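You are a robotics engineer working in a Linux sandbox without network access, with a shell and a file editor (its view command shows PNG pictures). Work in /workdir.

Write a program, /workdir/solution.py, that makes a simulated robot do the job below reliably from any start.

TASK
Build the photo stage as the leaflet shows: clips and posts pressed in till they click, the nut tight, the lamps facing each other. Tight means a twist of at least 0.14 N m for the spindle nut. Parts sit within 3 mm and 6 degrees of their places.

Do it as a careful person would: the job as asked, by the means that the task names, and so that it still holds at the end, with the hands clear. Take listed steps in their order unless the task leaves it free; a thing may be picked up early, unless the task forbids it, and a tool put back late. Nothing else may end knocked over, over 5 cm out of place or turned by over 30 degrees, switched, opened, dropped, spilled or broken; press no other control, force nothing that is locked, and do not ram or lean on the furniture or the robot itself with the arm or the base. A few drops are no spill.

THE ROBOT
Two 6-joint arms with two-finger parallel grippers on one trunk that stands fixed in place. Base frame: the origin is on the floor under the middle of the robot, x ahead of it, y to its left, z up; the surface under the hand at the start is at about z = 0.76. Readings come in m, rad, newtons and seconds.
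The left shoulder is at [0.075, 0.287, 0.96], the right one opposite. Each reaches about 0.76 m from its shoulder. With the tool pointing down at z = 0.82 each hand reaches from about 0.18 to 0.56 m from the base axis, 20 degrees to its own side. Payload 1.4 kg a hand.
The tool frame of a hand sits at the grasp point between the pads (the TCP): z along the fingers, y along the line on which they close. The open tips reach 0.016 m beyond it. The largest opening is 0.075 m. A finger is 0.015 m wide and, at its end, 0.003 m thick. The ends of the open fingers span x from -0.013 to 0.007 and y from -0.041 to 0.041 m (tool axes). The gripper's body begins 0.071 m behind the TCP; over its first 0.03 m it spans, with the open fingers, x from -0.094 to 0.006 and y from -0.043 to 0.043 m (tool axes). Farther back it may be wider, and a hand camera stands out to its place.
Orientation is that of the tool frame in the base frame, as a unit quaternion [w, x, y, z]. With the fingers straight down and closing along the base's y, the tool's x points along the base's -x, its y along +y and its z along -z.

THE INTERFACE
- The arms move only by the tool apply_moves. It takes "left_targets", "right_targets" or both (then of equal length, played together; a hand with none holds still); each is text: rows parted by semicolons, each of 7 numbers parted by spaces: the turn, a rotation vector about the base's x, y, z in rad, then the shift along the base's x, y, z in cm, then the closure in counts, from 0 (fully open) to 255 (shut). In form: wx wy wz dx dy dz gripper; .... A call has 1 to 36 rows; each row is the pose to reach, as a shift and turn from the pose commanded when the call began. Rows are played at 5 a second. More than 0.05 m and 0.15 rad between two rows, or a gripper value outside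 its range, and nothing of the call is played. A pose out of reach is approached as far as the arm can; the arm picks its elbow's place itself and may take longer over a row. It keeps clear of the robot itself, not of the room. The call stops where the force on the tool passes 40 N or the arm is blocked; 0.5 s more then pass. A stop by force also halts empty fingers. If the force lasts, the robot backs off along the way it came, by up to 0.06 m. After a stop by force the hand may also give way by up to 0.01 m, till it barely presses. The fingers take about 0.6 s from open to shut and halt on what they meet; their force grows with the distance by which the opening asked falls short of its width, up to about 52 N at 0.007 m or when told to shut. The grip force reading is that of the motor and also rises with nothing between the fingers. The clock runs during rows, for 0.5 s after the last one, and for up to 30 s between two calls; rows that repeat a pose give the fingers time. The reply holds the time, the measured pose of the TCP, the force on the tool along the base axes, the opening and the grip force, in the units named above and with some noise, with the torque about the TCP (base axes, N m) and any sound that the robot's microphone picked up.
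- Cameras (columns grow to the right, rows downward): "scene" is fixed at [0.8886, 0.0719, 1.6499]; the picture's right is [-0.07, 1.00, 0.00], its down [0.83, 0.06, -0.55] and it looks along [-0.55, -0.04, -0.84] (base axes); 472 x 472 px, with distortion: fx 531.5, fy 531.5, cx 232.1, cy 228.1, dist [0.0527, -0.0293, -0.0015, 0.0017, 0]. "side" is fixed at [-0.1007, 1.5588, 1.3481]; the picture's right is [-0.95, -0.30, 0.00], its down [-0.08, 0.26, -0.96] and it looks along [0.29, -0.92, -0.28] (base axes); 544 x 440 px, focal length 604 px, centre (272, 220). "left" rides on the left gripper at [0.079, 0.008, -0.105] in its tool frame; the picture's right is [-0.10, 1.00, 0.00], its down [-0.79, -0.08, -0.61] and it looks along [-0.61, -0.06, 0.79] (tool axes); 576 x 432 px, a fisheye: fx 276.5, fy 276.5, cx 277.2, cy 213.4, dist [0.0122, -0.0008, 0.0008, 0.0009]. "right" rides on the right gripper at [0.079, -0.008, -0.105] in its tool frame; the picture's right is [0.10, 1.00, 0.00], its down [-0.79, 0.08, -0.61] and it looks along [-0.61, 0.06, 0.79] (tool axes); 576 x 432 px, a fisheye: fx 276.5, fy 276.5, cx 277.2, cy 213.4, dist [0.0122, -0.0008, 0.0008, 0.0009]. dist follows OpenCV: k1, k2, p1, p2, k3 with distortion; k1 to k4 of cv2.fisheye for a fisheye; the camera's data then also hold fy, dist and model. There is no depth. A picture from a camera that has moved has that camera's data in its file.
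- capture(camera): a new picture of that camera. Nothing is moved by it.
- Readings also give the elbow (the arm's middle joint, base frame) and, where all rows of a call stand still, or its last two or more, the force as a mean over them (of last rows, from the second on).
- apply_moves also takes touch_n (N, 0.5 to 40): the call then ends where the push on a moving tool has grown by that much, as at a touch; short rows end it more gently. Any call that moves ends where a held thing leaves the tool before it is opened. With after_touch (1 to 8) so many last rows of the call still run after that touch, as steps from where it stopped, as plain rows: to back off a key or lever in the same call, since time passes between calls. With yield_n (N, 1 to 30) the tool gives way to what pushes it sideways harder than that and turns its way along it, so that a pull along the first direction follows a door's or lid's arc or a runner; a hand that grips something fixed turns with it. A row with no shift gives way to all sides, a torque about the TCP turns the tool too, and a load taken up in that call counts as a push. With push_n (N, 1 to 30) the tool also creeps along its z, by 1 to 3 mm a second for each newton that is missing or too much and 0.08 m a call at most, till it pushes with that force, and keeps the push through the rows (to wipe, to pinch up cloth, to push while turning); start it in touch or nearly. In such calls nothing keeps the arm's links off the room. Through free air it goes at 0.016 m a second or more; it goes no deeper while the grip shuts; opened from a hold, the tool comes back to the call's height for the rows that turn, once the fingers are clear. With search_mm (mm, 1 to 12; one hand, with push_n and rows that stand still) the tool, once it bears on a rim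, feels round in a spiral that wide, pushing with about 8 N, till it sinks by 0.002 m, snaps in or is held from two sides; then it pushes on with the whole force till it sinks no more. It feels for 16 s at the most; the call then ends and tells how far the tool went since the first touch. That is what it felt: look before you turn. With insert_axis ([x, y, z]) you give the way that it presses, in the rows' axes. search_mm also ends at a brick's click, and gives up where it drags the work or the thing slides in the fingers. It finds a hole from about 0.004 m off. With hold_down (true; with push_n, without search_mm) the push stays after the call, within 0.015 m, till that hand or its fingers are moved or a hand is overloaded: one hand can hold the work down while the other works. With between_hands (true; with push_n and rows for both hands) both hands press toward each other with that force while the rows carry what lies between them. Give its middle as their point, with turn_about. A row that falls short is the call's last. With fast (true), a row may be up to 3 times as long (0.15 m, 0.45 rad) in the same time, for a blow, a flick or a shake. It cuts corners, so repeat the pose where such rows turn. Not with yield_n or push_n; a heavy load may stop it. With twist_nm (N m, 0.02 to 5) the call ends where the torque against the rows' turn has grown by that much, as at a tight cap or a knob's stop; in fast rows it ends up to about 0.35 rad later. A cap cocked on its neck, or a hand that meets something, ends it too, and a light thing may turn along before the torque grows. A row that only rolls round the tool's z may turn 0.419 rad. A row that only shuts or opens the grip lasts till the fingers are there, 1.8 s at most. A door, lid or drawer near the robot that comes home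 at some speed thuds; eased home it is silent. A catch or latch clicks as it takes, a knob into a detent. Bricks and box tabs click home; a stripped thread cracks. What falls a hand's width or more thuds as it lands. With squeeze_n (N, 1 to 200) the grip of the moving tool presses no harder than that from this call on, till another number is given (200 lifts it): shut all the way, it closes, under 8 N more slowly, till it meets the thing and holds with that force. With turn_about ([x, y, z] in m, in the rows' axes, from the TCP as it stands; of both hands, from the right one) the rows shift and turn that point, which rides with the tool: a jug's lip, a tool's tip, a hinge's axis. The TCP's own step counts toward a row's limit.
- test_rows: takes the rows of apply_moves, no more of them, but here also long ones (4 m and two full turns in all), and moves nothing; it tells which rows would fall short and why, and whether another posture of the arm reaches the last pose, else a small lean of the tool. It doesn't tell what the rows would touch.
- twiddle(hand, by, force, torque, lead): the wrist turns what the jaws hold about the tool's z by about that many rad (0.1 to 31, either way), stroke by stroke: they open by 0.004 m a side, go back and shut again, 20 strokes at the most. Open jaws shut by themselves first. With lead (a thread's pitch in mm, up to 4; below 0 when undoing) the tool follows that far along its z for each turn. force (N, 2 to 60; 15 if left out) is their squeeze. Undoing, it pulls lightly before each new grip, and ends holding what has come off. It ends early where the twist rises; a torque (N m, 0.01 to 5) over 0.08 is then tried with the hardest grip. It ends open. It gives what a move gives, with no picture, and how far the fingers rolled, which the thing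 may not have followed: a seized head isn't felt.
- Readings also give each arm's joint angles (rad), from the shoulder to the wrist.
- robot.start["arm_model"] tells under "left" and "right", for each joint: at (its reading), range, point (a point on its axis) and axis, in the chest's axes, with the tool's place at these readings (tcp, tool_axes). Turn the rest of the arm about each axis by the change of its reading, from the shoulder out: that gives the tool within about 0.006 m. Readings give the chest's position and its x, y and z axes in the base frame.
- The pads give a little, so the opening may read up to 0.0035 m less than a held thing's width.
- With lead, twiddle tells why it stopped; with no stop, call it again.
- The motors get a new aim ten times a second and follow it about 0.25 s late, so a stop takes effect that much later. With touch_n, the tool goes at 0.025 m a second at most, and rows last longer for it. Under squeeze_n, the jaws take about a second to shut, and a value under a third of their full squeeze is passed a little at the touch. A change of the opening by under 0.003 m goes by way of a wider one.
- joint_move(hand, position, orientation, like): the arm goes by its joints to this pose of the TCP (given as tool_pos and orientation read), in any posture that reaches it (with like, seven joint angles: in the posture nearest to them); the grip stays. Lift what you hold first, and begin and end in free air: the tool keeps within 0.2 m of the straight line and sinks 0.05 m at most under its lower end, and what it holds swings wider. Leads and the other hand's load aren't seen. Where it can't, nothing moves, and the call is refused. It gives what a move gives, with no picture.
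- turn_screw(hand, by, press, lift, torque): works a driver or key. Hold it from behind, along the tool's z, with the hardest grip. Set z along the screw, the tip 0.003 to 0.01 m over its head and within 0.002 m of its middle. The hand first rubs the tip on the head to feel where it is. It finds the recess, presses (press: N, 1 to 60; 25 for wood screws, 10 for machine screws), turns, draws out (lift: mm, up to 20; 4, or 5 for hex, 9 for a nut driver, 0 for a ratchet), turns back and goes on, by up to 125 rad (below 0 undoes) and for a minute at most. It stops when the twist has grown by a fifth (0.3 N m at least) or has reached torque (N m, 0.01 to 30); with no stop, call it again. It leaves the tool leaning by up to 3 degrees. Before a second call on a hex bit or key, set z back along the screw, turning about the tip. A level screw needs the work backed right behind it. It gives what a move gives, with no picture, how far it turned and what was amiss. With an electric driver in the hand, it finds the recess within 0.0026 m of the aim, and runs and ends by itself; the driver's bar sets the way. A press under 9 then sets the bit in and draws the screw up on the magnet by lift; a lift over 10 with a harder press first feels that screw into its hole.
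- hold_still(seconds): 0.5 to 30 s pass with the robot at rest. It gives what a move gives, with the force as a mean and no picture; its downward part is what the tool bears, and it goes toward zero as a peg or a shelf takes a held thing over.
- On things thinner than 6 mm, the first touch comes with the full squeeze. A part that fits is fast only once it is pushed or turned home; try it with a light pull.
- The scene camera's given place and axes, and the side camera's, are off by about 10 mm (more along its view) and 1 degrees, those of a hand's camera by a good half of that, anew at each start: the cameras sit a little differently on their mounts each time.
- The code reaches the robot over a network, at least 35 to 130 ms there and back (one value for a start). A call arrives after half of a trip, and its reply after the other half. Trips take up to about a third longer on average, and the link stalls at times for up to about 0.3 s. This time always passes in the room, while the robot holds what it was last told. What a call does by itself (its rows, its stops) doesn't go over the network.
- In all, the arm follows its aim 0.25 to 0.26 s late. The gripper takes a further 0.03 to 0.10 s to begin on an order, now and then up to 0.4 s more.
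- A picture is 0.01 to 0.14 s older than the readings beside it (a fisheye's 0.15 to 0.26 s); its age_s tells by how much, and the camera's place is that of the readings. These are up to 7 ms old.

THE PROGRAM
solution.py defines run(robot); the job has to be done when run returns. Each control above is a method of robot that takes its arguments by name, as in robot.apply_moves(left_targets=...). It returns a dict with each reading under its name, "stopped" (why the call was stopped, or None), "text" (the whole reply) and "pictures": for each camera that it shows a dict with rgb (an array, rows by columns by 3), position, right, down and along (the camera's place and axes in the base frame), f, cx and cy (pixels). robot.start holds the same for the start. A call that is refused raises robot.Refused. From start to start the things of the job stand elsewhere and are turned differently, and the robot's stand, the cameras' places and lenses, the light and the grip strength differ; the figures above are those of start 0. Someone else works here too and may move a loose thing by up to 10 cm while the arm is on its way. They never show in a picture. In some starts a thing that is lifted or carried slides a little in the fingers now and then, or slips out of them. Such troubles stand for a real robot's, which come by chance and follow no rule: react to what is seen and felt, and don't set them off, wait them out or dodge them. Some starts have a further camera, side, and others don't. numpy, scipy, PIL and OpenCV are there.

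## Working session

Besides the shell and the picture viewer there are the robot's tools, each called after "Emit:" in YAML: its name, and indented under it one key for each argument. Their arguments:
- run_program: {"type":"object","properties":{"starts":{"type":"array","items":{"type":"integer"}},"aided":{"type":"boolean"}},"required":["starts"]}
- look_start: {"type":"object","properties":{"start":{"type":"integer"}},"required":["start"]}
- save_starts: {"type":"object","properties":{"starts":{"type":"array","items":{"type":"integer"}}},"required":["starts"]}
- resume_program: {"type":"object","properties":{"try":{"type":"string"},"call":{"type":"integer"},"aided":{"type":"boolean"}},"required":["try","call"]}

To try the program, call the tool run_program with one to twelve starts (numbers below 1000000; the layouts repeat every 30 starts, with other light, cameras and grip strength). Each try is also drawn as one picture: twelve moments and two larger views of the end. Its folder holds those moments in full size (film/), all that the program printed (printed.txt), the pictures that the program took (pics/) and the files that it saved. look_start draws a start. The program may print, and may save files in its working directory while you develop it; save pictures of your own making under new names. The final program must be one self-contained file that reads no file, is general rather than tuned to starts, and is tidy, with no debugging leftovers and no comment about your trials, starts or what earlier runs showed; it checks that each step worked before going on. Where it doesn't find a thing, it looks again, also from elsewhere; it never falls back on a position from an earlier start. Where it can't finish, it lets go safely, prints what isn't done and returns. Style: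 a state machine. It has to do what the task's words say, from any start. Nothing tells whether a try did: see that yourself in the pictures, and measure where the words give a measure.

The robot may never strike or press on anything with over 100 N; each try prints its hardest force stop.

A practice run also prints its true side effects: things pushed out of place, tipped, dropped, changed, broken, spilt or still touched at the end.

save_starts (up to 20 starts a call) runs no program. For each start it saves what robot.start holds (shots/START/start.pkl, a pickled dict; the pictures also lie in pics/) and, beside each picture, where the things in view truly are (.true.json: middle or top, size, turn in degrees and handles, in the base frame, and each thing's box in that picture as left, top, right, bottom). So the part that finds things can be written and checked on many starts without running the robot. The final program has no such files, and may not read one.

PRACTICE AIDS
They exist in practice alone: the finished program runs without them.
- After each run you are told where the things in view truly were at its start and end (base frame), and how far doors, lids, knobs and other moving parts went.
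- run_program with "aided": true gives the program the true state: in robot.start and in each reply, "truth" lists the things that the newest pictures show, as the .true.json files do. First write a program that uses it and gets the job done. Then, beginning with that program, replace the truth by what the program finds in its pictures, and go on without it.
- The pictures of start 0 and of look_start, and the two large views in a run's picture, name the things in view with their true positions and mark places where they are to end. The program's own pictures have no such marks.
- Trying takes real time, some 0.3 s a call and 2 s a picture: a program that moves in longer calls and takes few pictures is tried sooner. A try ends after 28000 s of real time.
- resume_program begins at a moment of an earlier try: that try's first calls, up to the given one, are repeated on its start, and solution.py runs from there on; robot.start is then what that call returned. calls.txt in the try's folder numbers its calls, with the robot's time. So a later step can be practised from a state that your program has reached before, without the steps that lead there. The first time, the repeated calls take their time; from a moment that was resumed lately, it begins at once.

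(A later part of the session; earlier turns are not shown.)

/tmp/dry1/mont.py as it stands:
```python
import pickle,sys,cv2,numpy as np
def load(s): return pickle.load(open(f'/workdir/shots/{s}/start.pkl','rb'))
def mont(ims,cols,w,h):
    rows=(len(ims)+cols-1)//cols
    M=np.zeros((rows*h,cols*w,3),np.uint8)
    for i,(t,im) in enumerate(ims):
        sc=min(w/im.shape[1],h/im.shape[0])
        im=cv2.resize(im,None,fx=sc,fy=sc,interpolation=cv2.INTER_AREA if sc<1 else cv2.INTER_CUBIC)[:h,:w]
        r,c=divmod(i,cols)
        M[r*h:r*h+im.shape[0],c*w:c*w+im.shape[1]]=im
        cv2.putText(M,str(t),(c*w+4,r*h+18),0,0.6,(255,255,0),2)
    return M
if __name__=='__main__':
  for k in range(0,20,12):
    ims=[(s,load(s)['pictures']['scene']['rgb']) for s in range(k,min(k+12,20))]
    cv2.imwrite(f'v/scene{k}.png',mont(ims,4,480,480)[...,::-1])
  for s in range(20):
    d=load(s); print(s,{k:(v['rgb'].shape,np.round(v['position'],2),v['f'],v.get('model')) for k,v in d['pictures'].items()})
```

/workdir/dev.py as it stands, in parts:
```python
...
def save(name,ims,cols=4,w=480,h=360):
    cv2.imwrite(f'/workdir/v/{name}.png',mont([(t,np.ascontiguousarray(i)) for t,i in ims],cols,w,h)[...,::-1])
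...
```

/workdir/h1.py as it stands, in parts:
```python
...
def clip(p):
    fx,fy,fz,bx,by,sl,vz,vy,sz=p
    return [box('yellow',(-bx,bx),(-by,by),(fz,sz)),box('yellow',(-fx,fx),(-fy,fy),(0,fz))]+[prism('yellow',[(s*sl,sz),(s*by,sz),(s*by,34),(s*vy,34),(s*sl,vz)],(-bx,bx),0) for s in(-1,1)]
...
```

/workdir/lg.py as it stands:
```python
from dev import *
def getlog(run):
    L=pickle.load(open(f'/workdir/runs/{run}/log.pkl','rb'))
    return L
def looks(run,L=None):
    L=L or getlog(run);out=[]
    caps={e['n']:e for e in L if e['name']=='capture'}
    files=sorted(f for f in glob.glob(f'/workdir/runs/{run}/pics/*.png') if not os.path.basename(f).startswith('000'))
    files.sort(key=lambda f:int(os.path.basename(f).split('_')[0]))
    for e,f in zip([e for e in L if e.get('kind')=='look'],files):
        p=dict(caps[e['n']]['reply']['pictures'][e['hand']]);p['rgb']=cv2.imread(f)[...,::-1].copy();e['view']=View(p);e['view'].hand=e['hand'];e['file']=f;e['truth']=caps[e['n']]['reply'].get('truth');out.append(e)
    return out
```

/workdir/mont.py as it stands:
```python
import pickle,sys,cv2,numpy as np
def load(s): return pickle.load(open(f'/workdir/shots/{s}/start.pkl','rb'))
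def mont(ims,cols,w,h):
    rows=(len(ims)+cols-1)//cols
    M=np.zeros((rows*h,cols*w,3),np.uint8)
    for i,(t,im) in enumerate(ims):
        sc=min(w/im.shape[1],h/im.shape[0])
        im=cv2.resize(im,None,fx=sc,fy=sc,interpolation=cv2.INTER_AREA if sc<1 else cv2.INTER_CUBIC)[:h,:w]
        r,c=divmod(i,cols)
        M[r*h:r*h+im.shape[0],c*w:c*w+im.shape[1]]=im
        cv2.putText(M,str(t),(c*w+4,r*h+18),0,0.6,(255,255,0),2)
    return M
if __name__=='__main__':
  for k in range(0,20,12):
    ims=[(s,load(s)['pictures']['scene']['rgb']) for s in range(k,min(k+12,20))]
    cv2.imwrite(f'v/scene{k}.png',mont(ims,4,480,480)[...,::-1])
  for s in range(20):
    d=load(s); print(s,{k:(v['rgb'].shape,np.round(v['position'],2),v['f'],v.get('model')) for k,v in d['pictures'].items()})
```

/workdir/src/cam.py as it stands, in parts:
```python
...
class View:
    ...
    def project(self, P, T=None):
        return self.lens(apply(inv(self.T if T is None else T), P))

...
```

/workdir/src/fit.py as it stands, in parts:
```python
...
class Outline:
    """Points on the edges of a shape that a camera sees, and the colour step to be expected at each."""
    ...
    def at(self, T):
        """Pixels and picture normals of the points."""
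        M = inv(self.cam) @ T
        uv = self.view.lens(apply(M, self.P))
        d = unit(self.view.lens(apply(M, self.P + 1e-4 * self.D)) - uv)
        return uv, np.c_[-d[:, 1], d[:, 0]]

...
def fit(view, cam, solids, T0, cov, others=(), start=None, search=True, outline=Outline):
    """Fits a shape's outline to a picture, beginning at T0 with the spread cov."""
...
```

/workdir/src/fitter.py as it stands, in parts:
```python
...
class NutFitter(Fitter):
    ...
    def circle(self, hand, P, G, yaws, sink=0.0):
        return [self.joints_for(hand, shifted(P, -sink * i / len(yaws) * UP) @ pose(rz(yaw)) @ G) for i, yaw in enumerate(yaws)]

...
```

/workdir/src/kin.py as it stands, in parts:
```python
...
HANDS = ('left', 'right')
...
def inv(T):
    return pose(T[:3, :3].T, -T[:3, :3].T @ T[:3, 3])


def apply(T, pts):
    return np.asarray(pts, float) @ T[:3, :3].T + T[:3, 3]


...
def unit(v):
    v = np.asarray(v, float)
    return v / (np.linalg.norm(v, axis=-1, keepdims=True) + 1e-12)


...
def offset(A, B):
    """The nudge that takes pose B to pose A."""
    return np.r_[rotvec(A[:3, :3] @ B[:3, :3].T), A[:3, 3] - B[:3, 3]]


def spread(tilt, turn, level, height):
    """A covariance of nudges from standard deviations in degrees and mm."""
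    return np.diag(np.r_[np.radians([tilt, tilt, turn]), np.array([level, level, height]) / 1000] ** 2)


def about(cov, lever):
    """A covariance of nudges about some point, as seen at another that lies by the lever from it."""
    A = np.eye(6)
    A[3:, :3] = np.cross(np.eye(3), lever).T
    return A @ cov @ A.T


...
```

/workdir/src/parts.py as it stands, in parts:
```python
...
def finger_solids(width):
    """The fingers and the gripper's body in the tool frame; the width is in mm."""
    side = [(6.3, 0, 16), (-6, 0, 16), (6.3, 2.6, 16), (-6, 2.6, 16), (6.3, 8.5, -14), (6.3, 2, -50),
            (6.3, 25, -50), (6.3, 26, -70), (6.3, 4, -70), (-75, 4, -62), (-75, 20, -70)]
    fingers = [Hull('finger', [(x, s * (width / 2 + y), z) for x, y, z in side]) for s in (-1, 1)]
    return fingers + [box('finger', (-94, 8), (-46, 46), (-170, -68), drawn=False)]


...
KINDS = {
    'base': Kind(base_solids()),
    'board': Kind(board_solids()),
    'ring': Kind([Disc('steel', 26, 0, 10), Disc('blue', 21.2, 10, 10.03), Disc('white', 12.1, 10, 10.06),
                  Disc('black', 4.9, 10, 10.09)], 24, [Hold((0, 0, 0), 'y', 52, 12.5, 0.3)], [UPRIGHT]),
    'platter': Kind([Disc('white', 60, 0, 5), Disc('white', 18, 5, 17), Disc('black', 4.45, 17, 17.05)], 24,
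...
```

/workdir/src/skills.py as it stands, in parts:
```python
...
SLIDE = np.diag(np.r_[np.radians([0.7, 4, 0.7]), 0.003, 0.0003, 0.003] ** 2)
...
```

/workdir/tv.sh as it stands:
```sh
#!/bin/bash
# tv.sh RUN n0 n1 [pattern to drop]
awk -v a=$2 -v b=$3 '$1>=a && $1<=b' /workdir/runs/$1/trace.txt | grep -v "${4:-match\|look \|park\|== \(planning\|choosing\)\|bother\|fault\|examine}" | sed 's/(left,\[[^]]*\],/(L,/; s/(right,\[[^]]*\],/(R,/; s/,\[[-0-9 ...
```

```bash
cd /workdir; ./py w5.py '016'; ./py w5.py '015'; cat /tmp/p1_new.txt | cut -c1-260; cat cr.py; echo; cat pp.py
```

```text
01615 l  1 l -38.1 e2.0 t2/2 q0.70 | l -37.9 e0.8 t3/2 q0.71 | r -38.1 e0.6 t3/2 q1.00
01615 r  2 r  -2.0 e0.6 t3/3 q0.70 | r   0.7 e1.5 t2/2 q0.79 | l   0.9 e1.8 t2/2 q0.68 | r   1.3 e0.4 t2/3 q0.76
01621 l  1 l -38.0 e1.2 t2/1 q0.79 | l -36.9 e2.0 t2/2 q0.77 | r -36.7 e0.9 t2/2 q0.82
01621 r  1 r -26.1 e0.7 t1/1 q0.84 | r -25.8 e0.6 t1/1 q0.84 | l -24.8 e1.1 t2/1 q0.57
01623 l  1 l -32.3 e0.8 t2/2 q0.78 | l -32.4 e3.8 t2/3 q0.68 | r -32.7 e5.0 t3/3 q0.97
01623 r  0 r  -2.2 e1.1 t2/3 q0.59
01623 r  7 r  18.3 e6.2 t2/19 q0.45 | r  18.3 e6.3 t2/19 q0.57 | l  16.7 e6.0 t3/19 q0.52 | r  17.8 e10.8 t2/19 q0.50
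0167 l  1 r -19.8 e0.4 t1/2 q0.71 | r -18.5 e0.6 t2/1 q0.67 | l -18.6 e0.6 t2/1 q0.97
0167 r  2 r  -1.9 e2.0 t2/2 q0.83 | r  -2.0 e0.8 t2/3 q0.68 | l  17.2 e9.6 t22/3 q0.41 | r   5.6 e20.6 t2/5 q0.39
01510 l  1 l -25.7 e0.3 t2/1 q0.88 | l -27.1 e0.5 t2/4 q0.71 | r -27.3 e1.3 t2/4 q0.88
01510 r  3 r -19.8 e1.0 t1/1 q0.62 | r -17.9 e2.2 t2/2 q0.58 | l -18.6 e1.4 t1/2 q0.73 | r -15.5 e1.4 t2/3 q0.68
01513 l  1 r -26.2 e0.3 t2/3 q0.73 | r -25.0 e0.4 t1/1 q0.77 | l -25.4 e1.3 t1/1 q0.87
01513 r  1 r  -2.1 e1.2 t2/2 q0.82 | r  -0.6 e1.9 t2/1 q0.74 | l   0.5 e1.8 t3/1 q0.68
01515 l 11 l -31.8 e1.8 t2/2 q0.56 | l -29.2 e0.4 t3/5 q0.51 | r -28.0 e1.4 t2/5 q0.96 | l -27.4 e1.3 t2/6 q0.53
01515 l  5 l -25.5 e1.2 t2/8 q0.54 | l -24.3 e3.1 t2/9 q0.48 | r -24.3 e2.2 t2/9 q0.81 | l -24.2 e2.2 t2/9 q0.53
01515 r  1 r  -2.0 e0.9 t4/3 q0.86 | r  -2.0 e1.3 t1/1 q0.85 | l  -2.0 e0.8 t1/1 q0.89
01519 l  1 r -32.0 e0.6 t2/2 q0.83 | r -32.2 e2.0 t2/2 q0.78 | l -31.7 e2.6 t2/2 q0.84
01519 r  1 r  -2.0 e1.1 t2/1 q0.74 | r  -2.5 e1.4 t2/2 q0.82 | l  -1.8 e1.9 t3/2 q0.58
01520 l  1 l  16.2 e0.2 t3/3 q0.86 | l  15.8 e0.8 t3/2 q0.85 | r  15.1 e1.4 t3/2 q0.78
01520 r  1 l  21.9 e1.1 t2/3 q0.79 | l  22.3 e1.0 t2/2 q0.77 | r  21.8 e0.2 t2/2 q0.72
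01523 l  7 l -32.4 e1.6 t2/2 q0.64 | l -29.8 e0.7 t2/5 q0.55 | r -33.3 e5.8 t5/5 q0.64 | l -32.4 e5.7 t3/3 q0.64
01523 r  7 r  -1.8 e1.0 t2/2 q0.69 | r  -1.5 e1.6 t1/1 q0.63 | l   0.4 e1.2 t3/1 q0.85 | r   0.4 e0.6 t2/1 q0.58
01523 r  0 
01527 l  1 r -31.9 e0.8 t1/1 q0.71 | r -30.3 e1.6 t1/1 q0.62 | l -30.2 e1.5 t1/1 q0.66
01527 r  1 r  -1.8 e1.3 t3/3 q0.61 | r   0.8 e0.9 t2/1 q0.65 | l   1.1 e0.3 t2/1 q0.86
01528 l  1 l -32.2 e2.2 t2/2 q0.81 | l -31.9 e3.8 t3/2 q0.81 | r -32.5 e3.6 t2/2 q0.93
01528 r  1 r -20.0 e2.8 t1/1 q0.64 | r -19.0 e4.2 t2/2 q0.57 | l -19.0 e2.0 t2/2 q0.79
0156 l  1 l -38.0 e4.6 t2/2 q0.80 | l -37.1 e1.5 t2/3 q0.67 | r -36.0 e0.6 t3/3 q0.64
0156 r  1 r   4.0 e0.2 t2/2 q0.78 | r   3.7 e1.3 t2/1 q0.77 | l   3.5 e1.8 t1/1 q0.80
0157 l  1 r -19.9 e1.3 t1/2 q0.78 | r -17.8 e1.3 t1/0 q0.62 | l -17.0 e1.2 t2/0 q0.64
0157 r  5 r  -2.1 e1.5 t2/2 q0.69 | r   0.4 e1.0 t2/3 q0.67 | l   0.3 e2.3 t2/3 q0.76 | r   0.0 e1.2 t2/3 q0.74
0 ring:L26>26 plat:L4>4 nut:L14>14 plin:L10>10 clip:R32_L26>26 clip:R38_R38>38 post:R38>38 post:R20>20 lamp:R50>50 lamp:R10>10 oran:R56>56 blue:R20>20 back:L56>56 5s
1 ring:L20>20 plat:L2>2 nut:L2>2 plin:L2>2 clip:R32_L20>20 clip:R50>50 post:L38>38 post:R26>26 lamp:L2>2 lamp:L26>26 oran:L44>44 blue:L26>26 back:L56>56 4s
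2 ring:L2>2 plat:L2>2 nut:L2>2 plin:L2>2 clip:R26_L14>14 clip:R38>38 post:L32>32 post:R2>2 lamp:L8>8 lamp:R32>32 oran:L50>50 blue:R20>20 back:L32>32 4s
3 ring:L32>32 plat:L20>20 nut:R32>32 plin:L20>20 clip:R44>44 clip:R26>26 post:R32>32 post:R10>10 lamp:R2_L2>2 lamp:R2>2 oran:R44>44 blue:R14>14 back:L62>62 4s
4 ring:L32>32 plat:L26>26 nut:R20>20 plin:R20>20 clip:R44(2.2)>44 clip:R38>38 post:R20>20 post:R10>10 lamp:R22>22 lamp:R4>4 oran:R26>26 blue:R20>20 back:L50>50 3s
5 ring:L2>2 plat:L2>2 nut:L2>2 plin:L4>4 clip:R0r(2.2)_R2_R2_R50_L14>14[9s] clip:R26>26 post:R32>32 post:R2>2 lamp:L4>4 lamp:R4>4 oran:R50>50 blue:R14>14 back:L38>38 12s
6 ring:L2>2 plat:L2>2 nut:L2>2 plin:L4>4 clip:R26_L14>14 clip:R38>38 post:L32>32 post:R2>2 lamp:L14>14 lamp:R8>8 oran:L50>50 blue:R20>20 back:L32>32 4s
7 ring:L20>20 plat:L2>2 nut:R2>2 plin:R4>4 clip:R38>38 clip:R26>26 post:R26>26 post:R2>2 lamp:L2>2 lamp:R10>10 oran:R32>32 blue:R8>8 back:L44>44 3s
8 ring:L20>20 plat:L2>2 nut:L2>2 plin:L2>2 clip:R43r(2.4)_L20>20 clip:R44~R~L>26 post:L32>32 post:R32>32 lamp:L4>4 lamp:L4>4 oran:L32>32 blue:L20>20 back:L56>56 7s
9 ring:L8>8 plat:L4>4 nut:L10>10 plin:L4>4 clip:L20(1.6)_L34>56 clip:R20_L14>14 post:L32>32 post:R10>10 lamp:L4>4 lamp:R20>20 oran:L32>32 blue:L20>20 back:L32>32 6s
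10 ring:L2>2 plat:L2>2 nut:L10>10 plin:L4>4 clip:L32>32 clip:L38>38 post:L32>32 post:R10>10 lamp:R2(2.3)_L2>2 lamp:R4_L2>2 oran:L32>32 blue:L20>20 back:L32>32 5s
11 ring:L2>2 plat:L2>2 nut:L2>2 plin:L2>2 clip:R35r(2.7)_L20>20 clip:R32_L32>32 post:L44>44 post:R20>20 lamp:L2>2 lamp:R2_R20>20 oran:L56>56 blue:R26>26 back:L56>56 6s
12 ring:L16>16 plat:L4>4 nut:L14>14 plin:R26>26 clip:R27r(2.4)_L26>26 clip:R38>38 post:R38>38 post:R20>20 lamp:L2>2 lamp:R8_R14>14 oran:R56>56 blue:R20>20 back:L56>56 5s
13 ring:L2>2 plat:L10>10 nut:L10>10 plin:L2>2 clip:R38>38 clip:R50_R14>14 post:R26>26 post:R2>2 lamp:R4(2.3)_L4>4 lamp:R10_L14>14 oran:R44>44 blue:R8>8 back:L20>20 6s
14 ring:L4>4 plat:L2>2 nut:L2>2 plin:L4>4 clip:R50>50 clip:R26>26 post:R32>32 post:R2>2 lamp:L4>4 lamp:R4>4 oran:R50>50 blue:R14>14 back:L38>38 3s
15 ring:L20>20 plat:L2>2 nut:L10>10 plin:L2>2 clip:R26_L44>46 clip:R32>32 post:L32>32 post:R2>2 lamp:L10>10 lamp:R4(2.3)_R8>8 oran:L50>50 blue:R20>20 back:L32>32 6s
16 ring:L26>26 plat:L2>2 nut:L2>2 plin:L2>2 clip:L26>26 clip:R50_L20>20 post:L32>32 post:R32>32 lamp:L4>4 lamp:L4>4 oran:L32>32 blue:L20>20 back:L56>56 4s
17 ring:L26>26 plat:L2>2 nut:L14>14 plin:R38>38 clip:R32_L20>20 clip:R14_L32>32 post:L44>44 post:R20>20 lamp:L14>14 lamp:L4_R20>20 oran:L56>56 blue:R26>26 back:L56>56 5s
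18 ring:L26>26 plat:L4>4 nut:L14>14 plin:L10>10 clip:R38_L50_L26>26 clip:R26_R50_R38>38 post:R38>38 post:R20>20 lamp:R10_L2>2 lamp:R14>14 oran:R56>56 blue:R20>20 back:L56>56 10s
19 ring:L2>2 plat:L10>10 nut:L10_L2>2 plin:R20>20 clip:L38(1.8)>38 clip:R32>32 post:R32>32 post:R2>2 lamp:L10>10 lamp:R2>2 oran:R50>50 blue:R14>14 back:L38>38 5s
20 ring:L4>4 plat:L2>2 nut:L2>2 plin:L4>4 clip:L38>38 clip:L38>38 post:L26>26 post:L26>26 lamp:L4>4 lamp:L14>14 oran:L20>20 blue:L8>8 back:L26>26 3s
21 ring:L10>10 plat:L2>2 nut:L2>2 plin:L2>2 clip:R32(1.8)_L20>20 clip:R32_L26>26 post:L38>38 post:R26>26 lamp:L14>14 lamp:L14>14 oran:L44>44 blue:L26>26 back:L56>56 4s
22 ring:L20>20 plat:L20>20 nut:L26>26 plin:R38>38 clip:R51r(3.4)_L32>32 clip:R44>44 post:R50>50 post:R32>32 lamp:L14>14 lamp:R2_R32>32 oran:R62>62(1.4) blue:R32>32 back:L38~R>86 5s
23 ring:L14>14 plat:L4>4 nut:L2>2 plin:R26>26 clip:L32>32 clip:R20_L20>20 post:L32>32 post:R2>2 lamp:L4(2.3)_L2>2 lamp:R4_R8>8 oran:L50>50 blue:R20>20 back:L32>32 5s
24 ring:L56(2.6)~L_L32>32 plat:L32>32 nut:L38>38 plin:L32>32 clip:R50>50 clip:R26>26 post:L44>44 post:R4>4 lamp:L40>40 lamp:L4_R14>14 oran:L38>38 blue:L26>26 back:L80(1.3)~R>50 7s
25 ring:L20>20 plat:L2>2 nut:L10>10 plin:L26>26 clip:L32>32 clip:L38>38 post:L26>26 post:L26>26 lamp:L10>10 lamp:L44>44 oran:L20>20 blue:L8>8 back:L26>26 3s
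26 ring:L26>26 plat:L2>2 nut:L26>26 plin:L2>2 clip:L39r(3.8)_L50>40 clip:R38_L26>26 post:L38>38 post:R26>26 lamp:L2>2 lamp:L14>14 oran:L44>44 blue:L26>26 back:L56>56 5s
27 ring:L2>2 plat:L2>2 nut:L2>2 plin:L4>4 clip:R20_L2_R2_L50_L14>14[9s] clip:R26>26 post:R32>32 post:R2>2 lamp:L4(2.3)_L2>2 lamp:R8>8 oran:R50>50 blue:R14>14 back:L38>38 13s
28 ring:L2>2 plat:L2>2 nut:L2>2 plin:L2>2 clip:L38>38 clip:R32_L14>14 post:L32>32 post:R10>10 lamp:L2>2 lamp:R20>20 oran:L32>32 blue:L20>20 back:L32>32 4s
29 ring:L20>20 plat:L2>2 nut:L2>2 plin:L2>2 clip:R44(2.7)_L20>20 clip:R32_L26>26 post:L38>38 post:R26>26 lamp:L26>26 lamp:R2_L14>14 oran:L44>44 blue:L26>26 back:L56>56 5s
"""python cr.py run thing n n n ... : crops round a thing (as estimated)"""
from lg import *
def crop(lk,P,half=.05,out=300):
    v=lk['view']; c=v.project(P,lk['cam']); s=int(min(400,2*half*v.f[0]/np.linalg.norm(P-lk['cam'][:3,3])))
    lo=np.clip(c-s/2,0,[v.w-s,v.h-s]).astype(int)
    return cv2.resize((((v.rgb[lo[1]:lo[1]+s,lo[0]:lo[0]+s]/255.)**.7)*255).astype(np.uint8),(out,out),interpolation=cv2.INTER_CUBIC)
if __name__=='__main__':
    run,name=sys.argv[1:3]; L=getlog(run); V={e['n']:e for e in looks(run,L)}; ims=[]
    for n in map(int,sys.argv[3:]):
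        m=[e for e in L if e.get('kind')=='match' and e['thing']==name and e['view']==n]
        P=apply(m[0]['T0'],KINDS[name].middle)
        ims.append((str(n),crop(V[n],P)))
    save('cr',ims,4,300,300)

"""pp.py run n... : whole pictures at or after these calls"""
from lg import *
run=sys.argv[1]; V=looks(run); ims=[]
for n in map(int,sys.argv[2:]):
    e=next(e for e in V if e['n']>=n); ims.append(('%d %s'%(e['n'],e['hand']),(((e['view'].rgb/255.)**.7)*255).astype(np.uint8)))
save('pp',ims,min(len(ims),3) if len(ims)!=4 else 2,576,432)
```

```bash
cd /workdir; cat dev.py | head -40; cat > x1.py <<'EOF'
"""held post crops with the outline at the prior: x1.py run:n ..."""
from lg import *
ims=[]; cache={}
for a in sys.argv[1:]:
    run,n=a.split(':'); run='016_start'+run if '_' not in run else run; n=int(n)
    if run not in cache: L=getlog(run); cache[run]=(L,{e['n']:e for e in looks(run,L)})
    L,V=cache[run]; lk=V[n]; v=lk['view']
    P=[t[4] for t in lk['things'] if t[0]=='post' and t[2] in HANDS][0]
    others=[(finger_solids(round(lk['arms'][h]['width']*1000)),lk['tools'][h]) for h in HANDS]
    line=Outline(v,lk['cam'],KINDS['post'].solids,P,others); uv=line.at(P)[0]
    c=(uv.min(0)+uv.max(0))/2; s=int(np.ptp(uv,axis=0).max()*1.3+10); lo=np.clip(c-s/2,0,[v.w-s,v.h-s]).astype(int); k=440/s
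    im=cv2.resize((((v.rgb[lo[1]:lo[1]+s,lo[0]:lo[0]+s]/255.)**.7)*255).astype(np.uint8),(440,440),interpolation=cv2.INTER_CUBIC)
    for p in uv[::2]: cv2.circle(im,tuple(((p-lo+.5)*k).astype(int)),1,(255,0,0),-1)
    ims.append((a,im))
save('x1',ims,3,440,440)
EOF
for r in 15 21 23 7; do echo $r $(awk '/== seating/{f=1} /== taking|== pressing/{f=0} f && /look (left|right)/{printf "%s%s ",$1,substr($4,1,1)}' runs/016_start$r/trace.txt); done
```

```text
import pickle,sys,os,json,glob
for f in os.environ.get('PARTS','kin cam fit parts arm world find ground room plan seats body survey search skills fitter job').split():
    exec(open(f'/workdir/src/{f}.py').read())
from scipy.optimize import least_squares
from mont import mont,load
np.set_printoptions(precision=4,suppress=True,linewidth=170)
def draw(view,line,T,sc=3,box=None,gam=0.7,pad=25):
    uv,n=line.at(T); d,s=find_edges(line,T,2)
    if box is None:
        lo=np.maximum(uv.min(0)-pad,0).astype(int); hi=np.minimum(uv.max(0)+pad,[view.w,view.h]).astype(int)
    else: lo=np.array(box[:2]);hi=lo+box[2:]
    im=(((view.rgb[lo[1]:hi[1],lo[0]:hi[0]]/255.)**gam)*255).astype(np.uint8)
    im=cv2.resize(im,None,fx=sc,fy=sc,interpolation=cv2.INTER_CUBIC)
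    for p,dd,ss in zip(uv,d,s):
        c=(0,255,0) if ss>0.02 and abs(dd)<1 else (255,0,255)
        q=((p-lo+.5)*sc-.5)
        cv2.circle(im,tuple((q*16).astype(int)),16,c,-1,cv2.LINE_AA,4)
    return im
def save(name,ims,cols=4,w=480,h=360):
    cv2.imwrite(f'/workdir/v/{name}.png',mont([(t,np.ascontiguousarray(i)) for t,i in ims],cols,w,h)[...,::-1])
def paramfit(make,p,obs,sig,cov=None,iters=4,verbose=True):
    """obs: list of [view,cam,T,others]; poses refined in place"""
    p=np.array(p,float);p0=p.copy();sig=np.array(sig,float)*np.ones(len(p));cov=spread(1,1,2,2) if cov is None else cov
    for it in range(iters):
        H=np.diag(1/sig**2);g=(p0-p)/sig**2;S=make(p);Q=[]
        Sp=[make(p+np.eye(len(p))[a]*1e-3) for a in range(len(p))]
        for o in obs:
            v,cam,T,others=o[:4]
            m=fit(v,cam,S,o[4] if len(o)>4 else T,cov,others,start=T,search=False)
            if m.line is None: continue
            o[2]=T=m.T;L=m.line;Q.append(m.quality)
            L=Outline(v,cam,S,T,others,limit=1500)
            eye=apply(inv(T),cam[:3,3]);step=2.5*max(np.linalg.norm(eye-S[0].middle),.06)/v.f[0]
            allP=lambda S:np.concatenate([l[0] for s in S for l in s.lines(eye,step)])
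            A=allP(S);idx=np.array([np.abs(A-q).sum(1).argmin() for q in L.P])
            uv,n=L.at(T);d,s=find_edges(L,T,3 if it<2 else 2)
            Jp=[]
            for a in range(len(p)):
                B=allP(Sp[a])
                Jp.append(((v.project(apply(T,B[idx]),cam)-uv)*n).sum(1)/1e-3 if len(B)==len(A) else np.zeros(len(idx)))
15 87l 94l 96r 126r 135r 137l 150r 152l
21 89l 96l 98r 128r 141r 143l
23 86l 93l 95r 122r 127r 134r 136l 163r 165l 226r 228l
7 87r 96r 98l 124r 131r 133l 164r 166l
```

```bash
cd /workdir; ./py x1.py 15:87 15:126 23:93 23:122 7:131 7:133
```

```text
(no output)
```

View /workdir/v/x1.png

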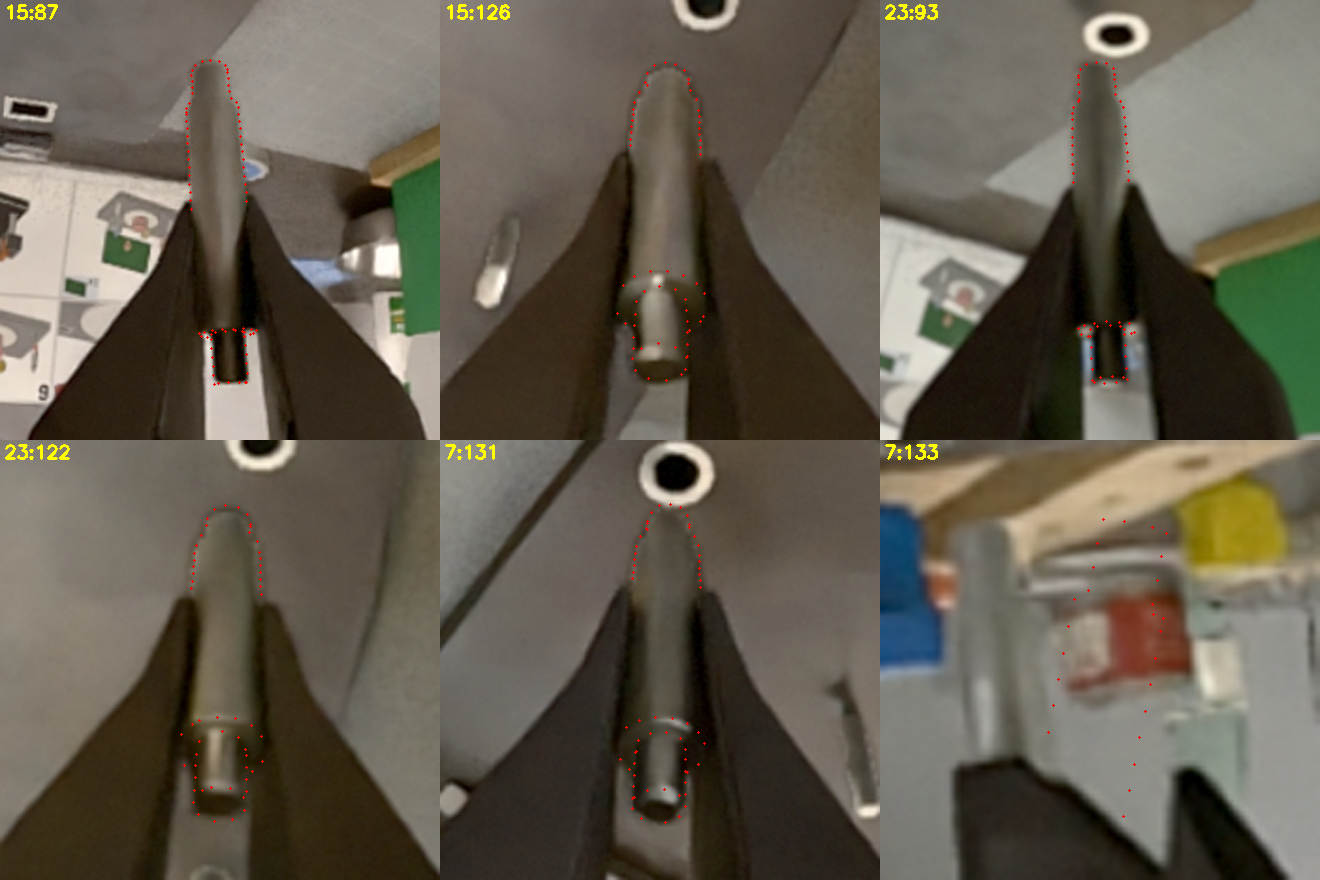

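```bash
cd /workdir; cat > x2.py <<'EOF'
from lg import *
np.set_printoptions(precision=1,suppress=True,linewidth=220)
for s in (15,21,23,7):
    run='016_start%d'%s; L=getlog(run); first={}
    for lk in looks(run,L):
        H=[(i,t) for i,t in enumerate(lk['things']) if t[0]=='post' and t[2] in HANDS]
        if not H: continue
        i,t=H[0]; first.setdefault(i,t[3]); P=lk['tools'][t[2]]@first[i]; v=lk['view']
        others=[(finger_solids(round(lk['arms'][h]['width']*1000)),lk['tools'][h]) for h in HANDS]+[(KINDS[x[0]].solids,x[4]) for j,x in enumerate(lk['things']) if j!=i and x[1]]
        own=lk['hand']==t[2]; R=lk['tools'][t[2]][:3,:3]; A=np.kron(np.eye(2),R)
        out=[]
        for k in (0.3,4):
            cov=A@about(SLIDE,-first[i][:3,:3]@np.array([0,0,.05]))@A.T*k+spread(.3,.3,.4,.4)+(0 if own else spread(.5,.5,2,2))
            m=fit(v,lk['cam'],KINDS['post'].solids,P,cov,others); e=offset(m.T,P)
            ray=unit(P[:3,3]-lk['cam'][:3,3]); n=unit(np.cross(ray,P[:3,2])); u=np.cross(n,ray)
            B=np.zeros((5,6)); B[0,:3]=n*57.3; B[1,:3]=np.cross(P[:3,2],n)*57.3; B[2:,3:]=np.array([n,u,ray])*1000
            C=np.linalg.inv(m.info+np.linalg.inv(spread(30,30,30,30)))
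            out.append('q%.2f n%3d s%.2f %s'%(m.quality,m.count,m.score,B@e)+(' sd %s'%np.sqrt(np.diag(B@C@B.T)) if k>1 else ''))
        print(s,lk['n'],'own' if own else 'oth','far %.0f ang %.0f'%(1000*np.linalg.norm(P[:3,3]-lk['cam'][:3,3]),np.degrees(np.arccos(-ray@P[:3,2]))),' | '.join(out))
EOF
./py x2.py; W=170 ./tv.sh 016_start23 122 136 'park\|== \(planning\|choosing\)\|bother\|fault\|examine\|match base\|push\|dip\|way_to' | cut -c1-110 | head -60
```

```text
15 87 own far 150 ang 54 q0.70 n105 s0.54 [ 0.1 -0.3  0.3 -0.3  0.6] | q0.71 n107 s0.54 [-0.3 -0.3  0.4 -0.3  0.7] sd [0.9 0.1 0.1 0.2 0.3]
15 94 own far 150 ang 54 q0.75 n115 s0.57 [ 1.8  0.2 -0.3  1.8  2.6] | q0.76 n118 s0.57 [ 1.4  0.2 -0.3  1.8  2.6] sd [0.7 0.7 0.1 0.2 0.3]
15 96 oth far 305 ang 86 q0.93 n 40 s0.78 [-1.1  1.2 -1.   1.4  0.2] | q0.98 n 41 s0.78 [-1.5  1.4 -1.1  1.4  0.7] sd [4.3 0.9 0.2 0.3 5.2]
15 126 own far 176 ang 27 q0.81 n 92 s0.57 [ 0.6 -0.1  0.1  1.2  0.1] | q0.49 n 34 s0.30 [13.5 -1.8  2.4 17.5  8.1] sd [1.  7.2 0.3 0.4 1.4]
15 135 own far 176 ang 27 q0.82 n 97 s0.58 [ 1.  -0.2  0.2  1.5 -0.2] | q0.81 n 94 s0.58 [ 0.9 -0.1  0.2  1.5 -0.5] sd [0.4 0.4 0.1 0.2 0.8]
15 137 oth far 366 ang 66 q0.79 n 45 s0.60 [2.6 0.1 0.2 4.9 3.8] | q0.78 n 43 s0.60 [3.2 0.2 0.2 5.3 5.6] sd [3.5 1.8 0.3 0.5 4.2]
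15 150 own far 176 ang 27 q0.85 n100 s0.56 [ 0.7 -0.2  0.1  1.2  0.4] | q0.85 n 98 s0.57 [ 0.6 -0.2  0.1  1.2  0.8] sd [0.4 0.3 0.1 0.2 0.8]
15 152 oth far 367 ang 65 q0.89 n 48 s0.64 [ 3.6 -0.2  0.8  3.8  5.5] | q0.86 n 43 s0.65 [ 5.6 -0.2  0.9  4.3  7. ] sd [3.6 3.  0.2 0.5 5.2]
21 89 own far 162 ang 56 q0.79 n112 s0.59 [ 1.   0.2 -0.1  2.1  0.9] | q0.73 n 98 s0.54 [ 2.2  0.3 -0.2  2.2  3.2] sd [1.3 1.1 0.1 0.3 0.5]
21 96 own far 162 ang 56 q0.75 n110 s0.55 [ 1.2  0.7 -0.8  1.9  1.1] | q0.81 n122 s0.56 [ 0.8  0.8 -0.9  1.7  0.7] sd [0.9 0.6 0.1 0.2 0.4]
21 98 oth far 317 ang 77 q0.82 n 33 s0.65 [-0.5  1.3  1.6  1.9  0.1] | q0.82 n 33 s0.65 [-0.5  1.6  1.4  2.   0.7] sd [7.3 0.7 0.3 0.7 5.6]
21 128 own far 168 ang 47 q0.83 n117 s0.56 [ 0.4 -0.6  1.  -1.5  1.1] | q0.77 n111 s0.54 [ 1.5 -0.9  1.2 -0.1  3. ] sd [0.8 1.3 0.1 0.2 0.5]
21 141 own far 168 ang 47 q0.75 n110 s0.56 [-1.1  0.2 -0.2 -0.2 -1. ] | q0.85 n122 s0.65 [ 1.2  0.3 -0.3 -0.2  2.5] sd [0.6 0.6 0.1 0.2 0.5]
21 143 oth far 249 ang 70 q0.58 n 37 s0.35 [ 0.  -0.2  1.2 -0.6 -0.3] | q0.51 n 32 s0.36 [-11.4   6.1  -6.1  -5.5  -5.6] sd [5.9 6.  0.2 0.4 3.9]
23 86 own far 176 ang 51 q0.73 n 87 s0.57 [ 1.6  0.  -0.3  3.2  2.5] | q0.80 n101 s0.62 [-2.4  0.1 -0.3  2.9  3.5] sd [0.9 1.2 0.1 0.2 0.4]
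23 93 own far 176 ang 51 q0.60 n 79 s0.48 [ 1.1  0.1 -0.3  3.7  1.9] | q0.67 n 85 s0.54 [-1.2 -0.3  0.2  4.1  5.2] sd [0.8 0.6 0.1 0.3 0.6]
23 95 oth far 317 ang 86 q0.87 n 35 s0.76 [-1.   0.8 -0.6  4.8 -0.3] | q0.96 n 34 s0.83 [-1.2  0.8 -0.6  4.8  0.1] sd [5.9 0.9 0.2 0.5 5.8]
23 122 own far 191 ang 29 q0.80 n 82 s0.52 [ 1.7 -0.1  0.6  1.7  2.3] | q0.55 n 40 s0.31 [13.1 -0.1  0.7 21.4  8.5] sd [0.6 6.9 0.3 0.3 1.9]
23 127 own far 191 ang 29 q0.85 n 85 s0.66 [ 2.  -0.2  0.1  1.5  0.8] | q0.74 n 73 s0.56 [3.8 0.  0.  1.6 1.2] sd [0.5 2.  0.1 0.2 1.3]
23 134 own far 191 ang 29 q0.81 n 88 s0.59 [0.2 0.  0.1 0.1 1.4] | q0.80 n 85 s0.60 [-0.2  0.1  0.1  0.   2.5] sd [0.4 0.1 0.1 0.2 1. ]
23 136 oth far 230 ang 101 q0.60 n 54 s0.45 [-1.6 -0.4  0.7  3.3 -1. ] | q0.58 n 45 s0.46 [-0.9 -0.2  0.3  5.6  6.8] sd [2.3 0.4 0.2 0.2 4.7]
23 163 own far 191 ang 29 q0.82 n 90 s0.61 [ 1.2 -0.   0.1  1.2  1.5] | q0.84 n 91 s0.61 [ 0.9 -0.   0.1  1.1  2.3] sd [0.4 0.5 0.1 0.2 1. ]
23 165 oth far 228 ang 101 q0.72 n 67 s0.53 [-1.6 -0.3  1.2  2.8  0.1] | q0.66 n 53 s0.51 [ 3.5  0.1  0.7  4.5 15.4] sd [1.9 2.  0.2 0.3 3.6]
23 226 own far 191 ang 29 q0.81 n 83 s0.61 [ 1.3 -0.1  0.1  1.5  1.5] | q0.80 n 82 s0.61 [ 1.1 -0.1  0.1  1.4  2.4] sd [0.4 0.6 0.1 0.2 1.1]
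23 228 oth far 238 ang 86 q0.61 n 44 s0.47 [ 0.8  0.7 -2.7  0.9 -0.7] | q0.53 n 39 s0.39 [ 0.2  0.7 -2.6  5.4 -1.3] sd [4.2 1.1 0.2 0.6 5.2]
7 87 own far 169 ang 42 q0.70 n 98 s0.56 [ 1.3 -0.1 -0.1  2.1 -0.5] | q0.68 n 95 s0.56 [-0.4  0.2  0.   2.1  2.3] sd [0.6 0.1 0.1 0.2 0.7]
7 96 own far 169 ang 42 q0.69 n 95 s0.56 [ 0.6  0.6 -0.5  1.7  0.3] | q0.83 n106 s0.60 [-1.2  0.6 -0.3  2.1  2.7] sd [0.8 0.6 0.1 0.2 0.6]
7 98 oth far 361 ang 63 q1.00 n 37 s0.80 [-0.2  0.3  0.2  1.6  0.2] | q1.00 n 37 s0.80 [-0.   0.4  0.1  1.7  0.4] sd [5.  0.6 0.2 0.5 6.7]
7 124 own far 177 ang 28 q0.83 n 98 s0.54 [-0.1  0.2 -0.   1.6 -0.5] | q0.82 n 97 s0.54 [-0.   0.2 -0.   1.6 -0.5] sd [0.4 0.1 0.1 0.2 0.8]
7 131 own far 177 ang 28 q0.73 n 88 s0.49 [ 0.   0.4 -0.4  1.8 -0.3] | q0.58 n 83 s0.42 [-10.5   2.3  -1.5 -10.9  -0.4] sd [1.3 5.4 0.1 0.2 0.9]
7 133 oth far 244 ang 80 q0.70 n 38 s0.49 [ 0.  -0.9 -0.2 -1.4  1.1] | q0.59 n 36 s0.45 [  2.  -12.6   4.7  -4.2   1.2] sd [9.9 1.2 0.3 0.5 4.4]
7 164 own far 177 ang 28 q0.87 n 95 s0.59 [ 1.5 -0.2  0.5  3.6  1.3] | q0.87 n 96 s0.59 [ 1.3 -0.2  0.5  3.6  2. ] sd [0.4 0.7 0.1 0.2 0.8]
7 166 oth far 251 ang 78 q0.82 n 41 s0.65 [-0.1  0.5 -1.5  1.4  0.7] | q0.82 n 41 s0.65 [-0.   0.6 -1.5  1.4  0.7] sd [6.5 0.5 0.2 0.5 3.6]
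122 272 look right pic 28
122 272 match post loose q 0.49 n 36 s 0.35 [16.5 1.2 0.7] [-1.3 19.2 6.3]
122 272 match post loose q 0.59 n 16 s 0.33 [-3.2 0.3 1.8] [ 0.3 2.9 -0.6]
122 272 match post loose q 0.51 n 20 s 0.34 [0.6 1.1 2.7] [ 0.1 4.1 -1.7]
122 272 match post loose q 0.70 n 65 s 0.49 [-0.8 0.4 1.4] [ 1.4 1.7 -0.3]
122 272 match post loose q 0.63 n 75 s 0.41 [7. 0. 0.4] [-1.3 10.4 3.8]
122 272 match post loose q 0.39 n 58 s 0.29 [-3.6 2.7 -0.9] [-2.8 -5.4 -5.1]
122 272 match post loose q 0.40 n 54 s 0.28 [ 1.7 0.7 -0.5] [-0.4 -1.7 -7.7]
122 272 match post q 0.59 n 48 s 0.40 [5.4 1.5 1.9] [-0.4 7.5 4.9]
122 272 match post loose q 0.63 n 28 s 0.39 [14.1 2.3 3.2] [-1.4 17.9 0.4]
122 272 [120] sight (right post,(right)) RAISED Trouble('the right post has swung round in the fingers')
122 272 [117] insert (right post) RAISED Trouble('the right post has swung round in the fingers')
122 272 TROUBLE the right post has swung round in the fingers
122 272 == retreating right post 
123 274 [123] plan ([ 0.3849 -0.0008 0.7751],right post,Grasp) -> Plan(Opt(right 0.00 w14 z[ 0.0227 0.0665 -0.
123 274 == seating right post 
127 283 look right pic 29
127 283 match post loose q 0.61 n 57 s 0.46 [14.5 7. -0.6] [-7.6 15.4 -5.1]
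127 283 match post loose q 0.63 n 62 s 0.44 [3.4 1.2 1.3] [ 1.2 -0.2 -3.1]
127 283 match post loose q 0.47 n 19 s 0.39 [-0.5 -0.7 1.4] [ 4. -6.8 3.5]
127 283 match post loose q 0.45 n 22 s 0.36 [ 4.6 2.7 -0.7] [0.1 0.8 0.5]
127 283 match post loose q 0.61 n 64 s 0.44 [ 3.6 1.1 -1.1] [-1.9 4.9 -4. ]
127 283 match post loose q 0.60 n 73 s 0.49 [-8.3 -4.8 -0.3] [ 2.1 -4.1 -3.3]
127 283 match post loose q 0.61 n 73 s 0.41 [-4.7 -2.5 0.1] [ 4.5 -8.4 -8. ]
127 283 match post q 0.45 n 33 s 0.38 [-1.2 -0.6 0. ] [-0.2 0.6 2.6]
127 283 match post loose q 0.62 n 61 s 0.45 [13.9 6.7 -0.5] [-7.6 15.3 -4. ]
127 283 [125] sight (right post,(right)) -> None | [ 0.3 -1.6 0. ] mm [ 0.8 2.8 49.8]
129 291 [128] watch (left,right post,0.015) -> True 
132 295 [129] aim_at (right post,(0,0),0.001) -> 0.001158 | [ 0.9 -1.6 0. ] mm [ 3.7 1.8 26.1]
134 296 look right pic 30
134 296 match post loose q 0.61 n 41 s 0.42 [2.5 1.4 0.1] [ 0.5 1.1 -5.9]
134 296 match post loose q 0.57 n 62 s 0.41 [-4. -2.8 0.9] [ 0.8 -0.1 -1.4]
134 296 match post loose q 0.46 n 19 s 0.35 [ 0.4 -0. 1.1] [ 1.8 -3.5 0.2]
134 296 match post loose q 0.54 n 29 s 0.40 [ 3.9 3.4 -1.2] [ 0.8 -2.2 0.1]
134 296 match post loose q 0.63 n 75 s 0.46 [1.6 1.3 0.4] [-3.9 6.3 3.7]
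134 296 match post loose q 0.68 n 78 s 0.50 [-2. -1.3 -0.9] [ 1. -2.2 0.7]
134 296 match post loose q 0.50 n 60 s 0.38 [-7.4 -4.7 -1.2] [ 4. -6. -6.7]
134 296 match post q 0.57 n 41 s 0.42 [ 1.6 0.6 -0.1] [ 0.2 1.4 -1.6]
134 296 match post loose q 0.59 n 40 s 0.42 [2.6 1.4 0.1] [ 0.6 1.1 -6. ]
136 297 look left pic 31
136 297 match post loose q 0.57 n 37 s 0.44 [-1.8 -0.4 -0.1] [ 4.3 -6. 0.3]
136 297 match post loose q 0.41 n 34 s 0.38 [3. 1. 1.2] [ 0.7 3.7 -4.2]
136 297 match post loose q 0.54 n 48 s 0.41 [3.8 1.5 0.6] [-0.4 4.4 -2.6]
136 297 match post loose q 0.50 n 42 s 0.43 [-2.8 -1.9 0. ] [ 4.4 -4.7 1.7]
136 297 match post loose q 0.56 n 42 s 0.40 [-2. -1.6 -0.4] [ 2.1 -3.6 3.6]
136 297 match post loose q 0.45 n 36 s 0.40 [-4.9 -1.8 2. ] [ 0.9 -1.8 1.3]
136 297 match post loose q 0.62 n 56 s 0.48 [-1.8 -0.9 1.5] [-0.4 2.5 9.5]
136 297 match post q 0.52 n 35 s 0.37 [-0.6 0.2 0.1] [0.2 0. 1.8]
136 297 match post loose q 0.61 n 41 s 0.44 [-1.3 -0. -0.2] [ 3.8 -5.3 0.1]
136 297 [132] sight (right post,(right,left)) -> None | [ 1.3 -1.4 0. ] mm [ 6.5 -0.4 23.8]
```

```bash
cd /workdir; cat > x3.py <<'EOF'
from lg import *
ims=[]
for s,ns in ((15,(87,94,135,150)),(21,(89,96,128,141)),(23,(86,93,163)),(7,(87,96,124,164))):
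    run='016_start%d'%s; L=getlog(run); first={}
    for lk in looks(run,L):
        H=[(i,t) for i,t in enumerate(lk['things']) if t[0]=='post' and t[2] in HANDS]
        if not H: continue
        i,t=H[0]; first.setdefault(i,t[3]); P=lk['tools'][t[2]]@first[i]; v=lk['view']
        if lk['n'] not in ns: continue
        others=[(finger_solids(round(lk['arms'][h]['width']*1000)),lk['tools'][h]) for h in HANDS]
        m=fit(v,lk['cam'],KINDS['post'].solids,P,spread(.5,.5,.7,2),others)
        uv=m.line.at(m.T)[0]; c=v.project(apply(m.T,(0,0,.008)),lk['cam']); sz=50; lo=(c-sz/2).astype(int); k=300/sz
        im=v.rgb[lo[1]:lo[1]+sz,lo[0]:lo[0]+sz].astype(float); a,b=np.percentile(im,(2,90)); im=np.clip((im-a)/(b-a)*200+20,0,255).astype(np.uint8)
        im=cv2.resize(im,(300,300),interpolation=cv2.INTER_CUBIC)
        for p in uv: cv2.circle(im,tuple(((p-lo+.5)*k).astype(int)),1,(255,0,0),-1)
        ims.append(('%d:%d'%(s,lk['n']),im))
save('x1',ims,5,300,300)
EOF
./py x3.py
```

```text
(no output)
```

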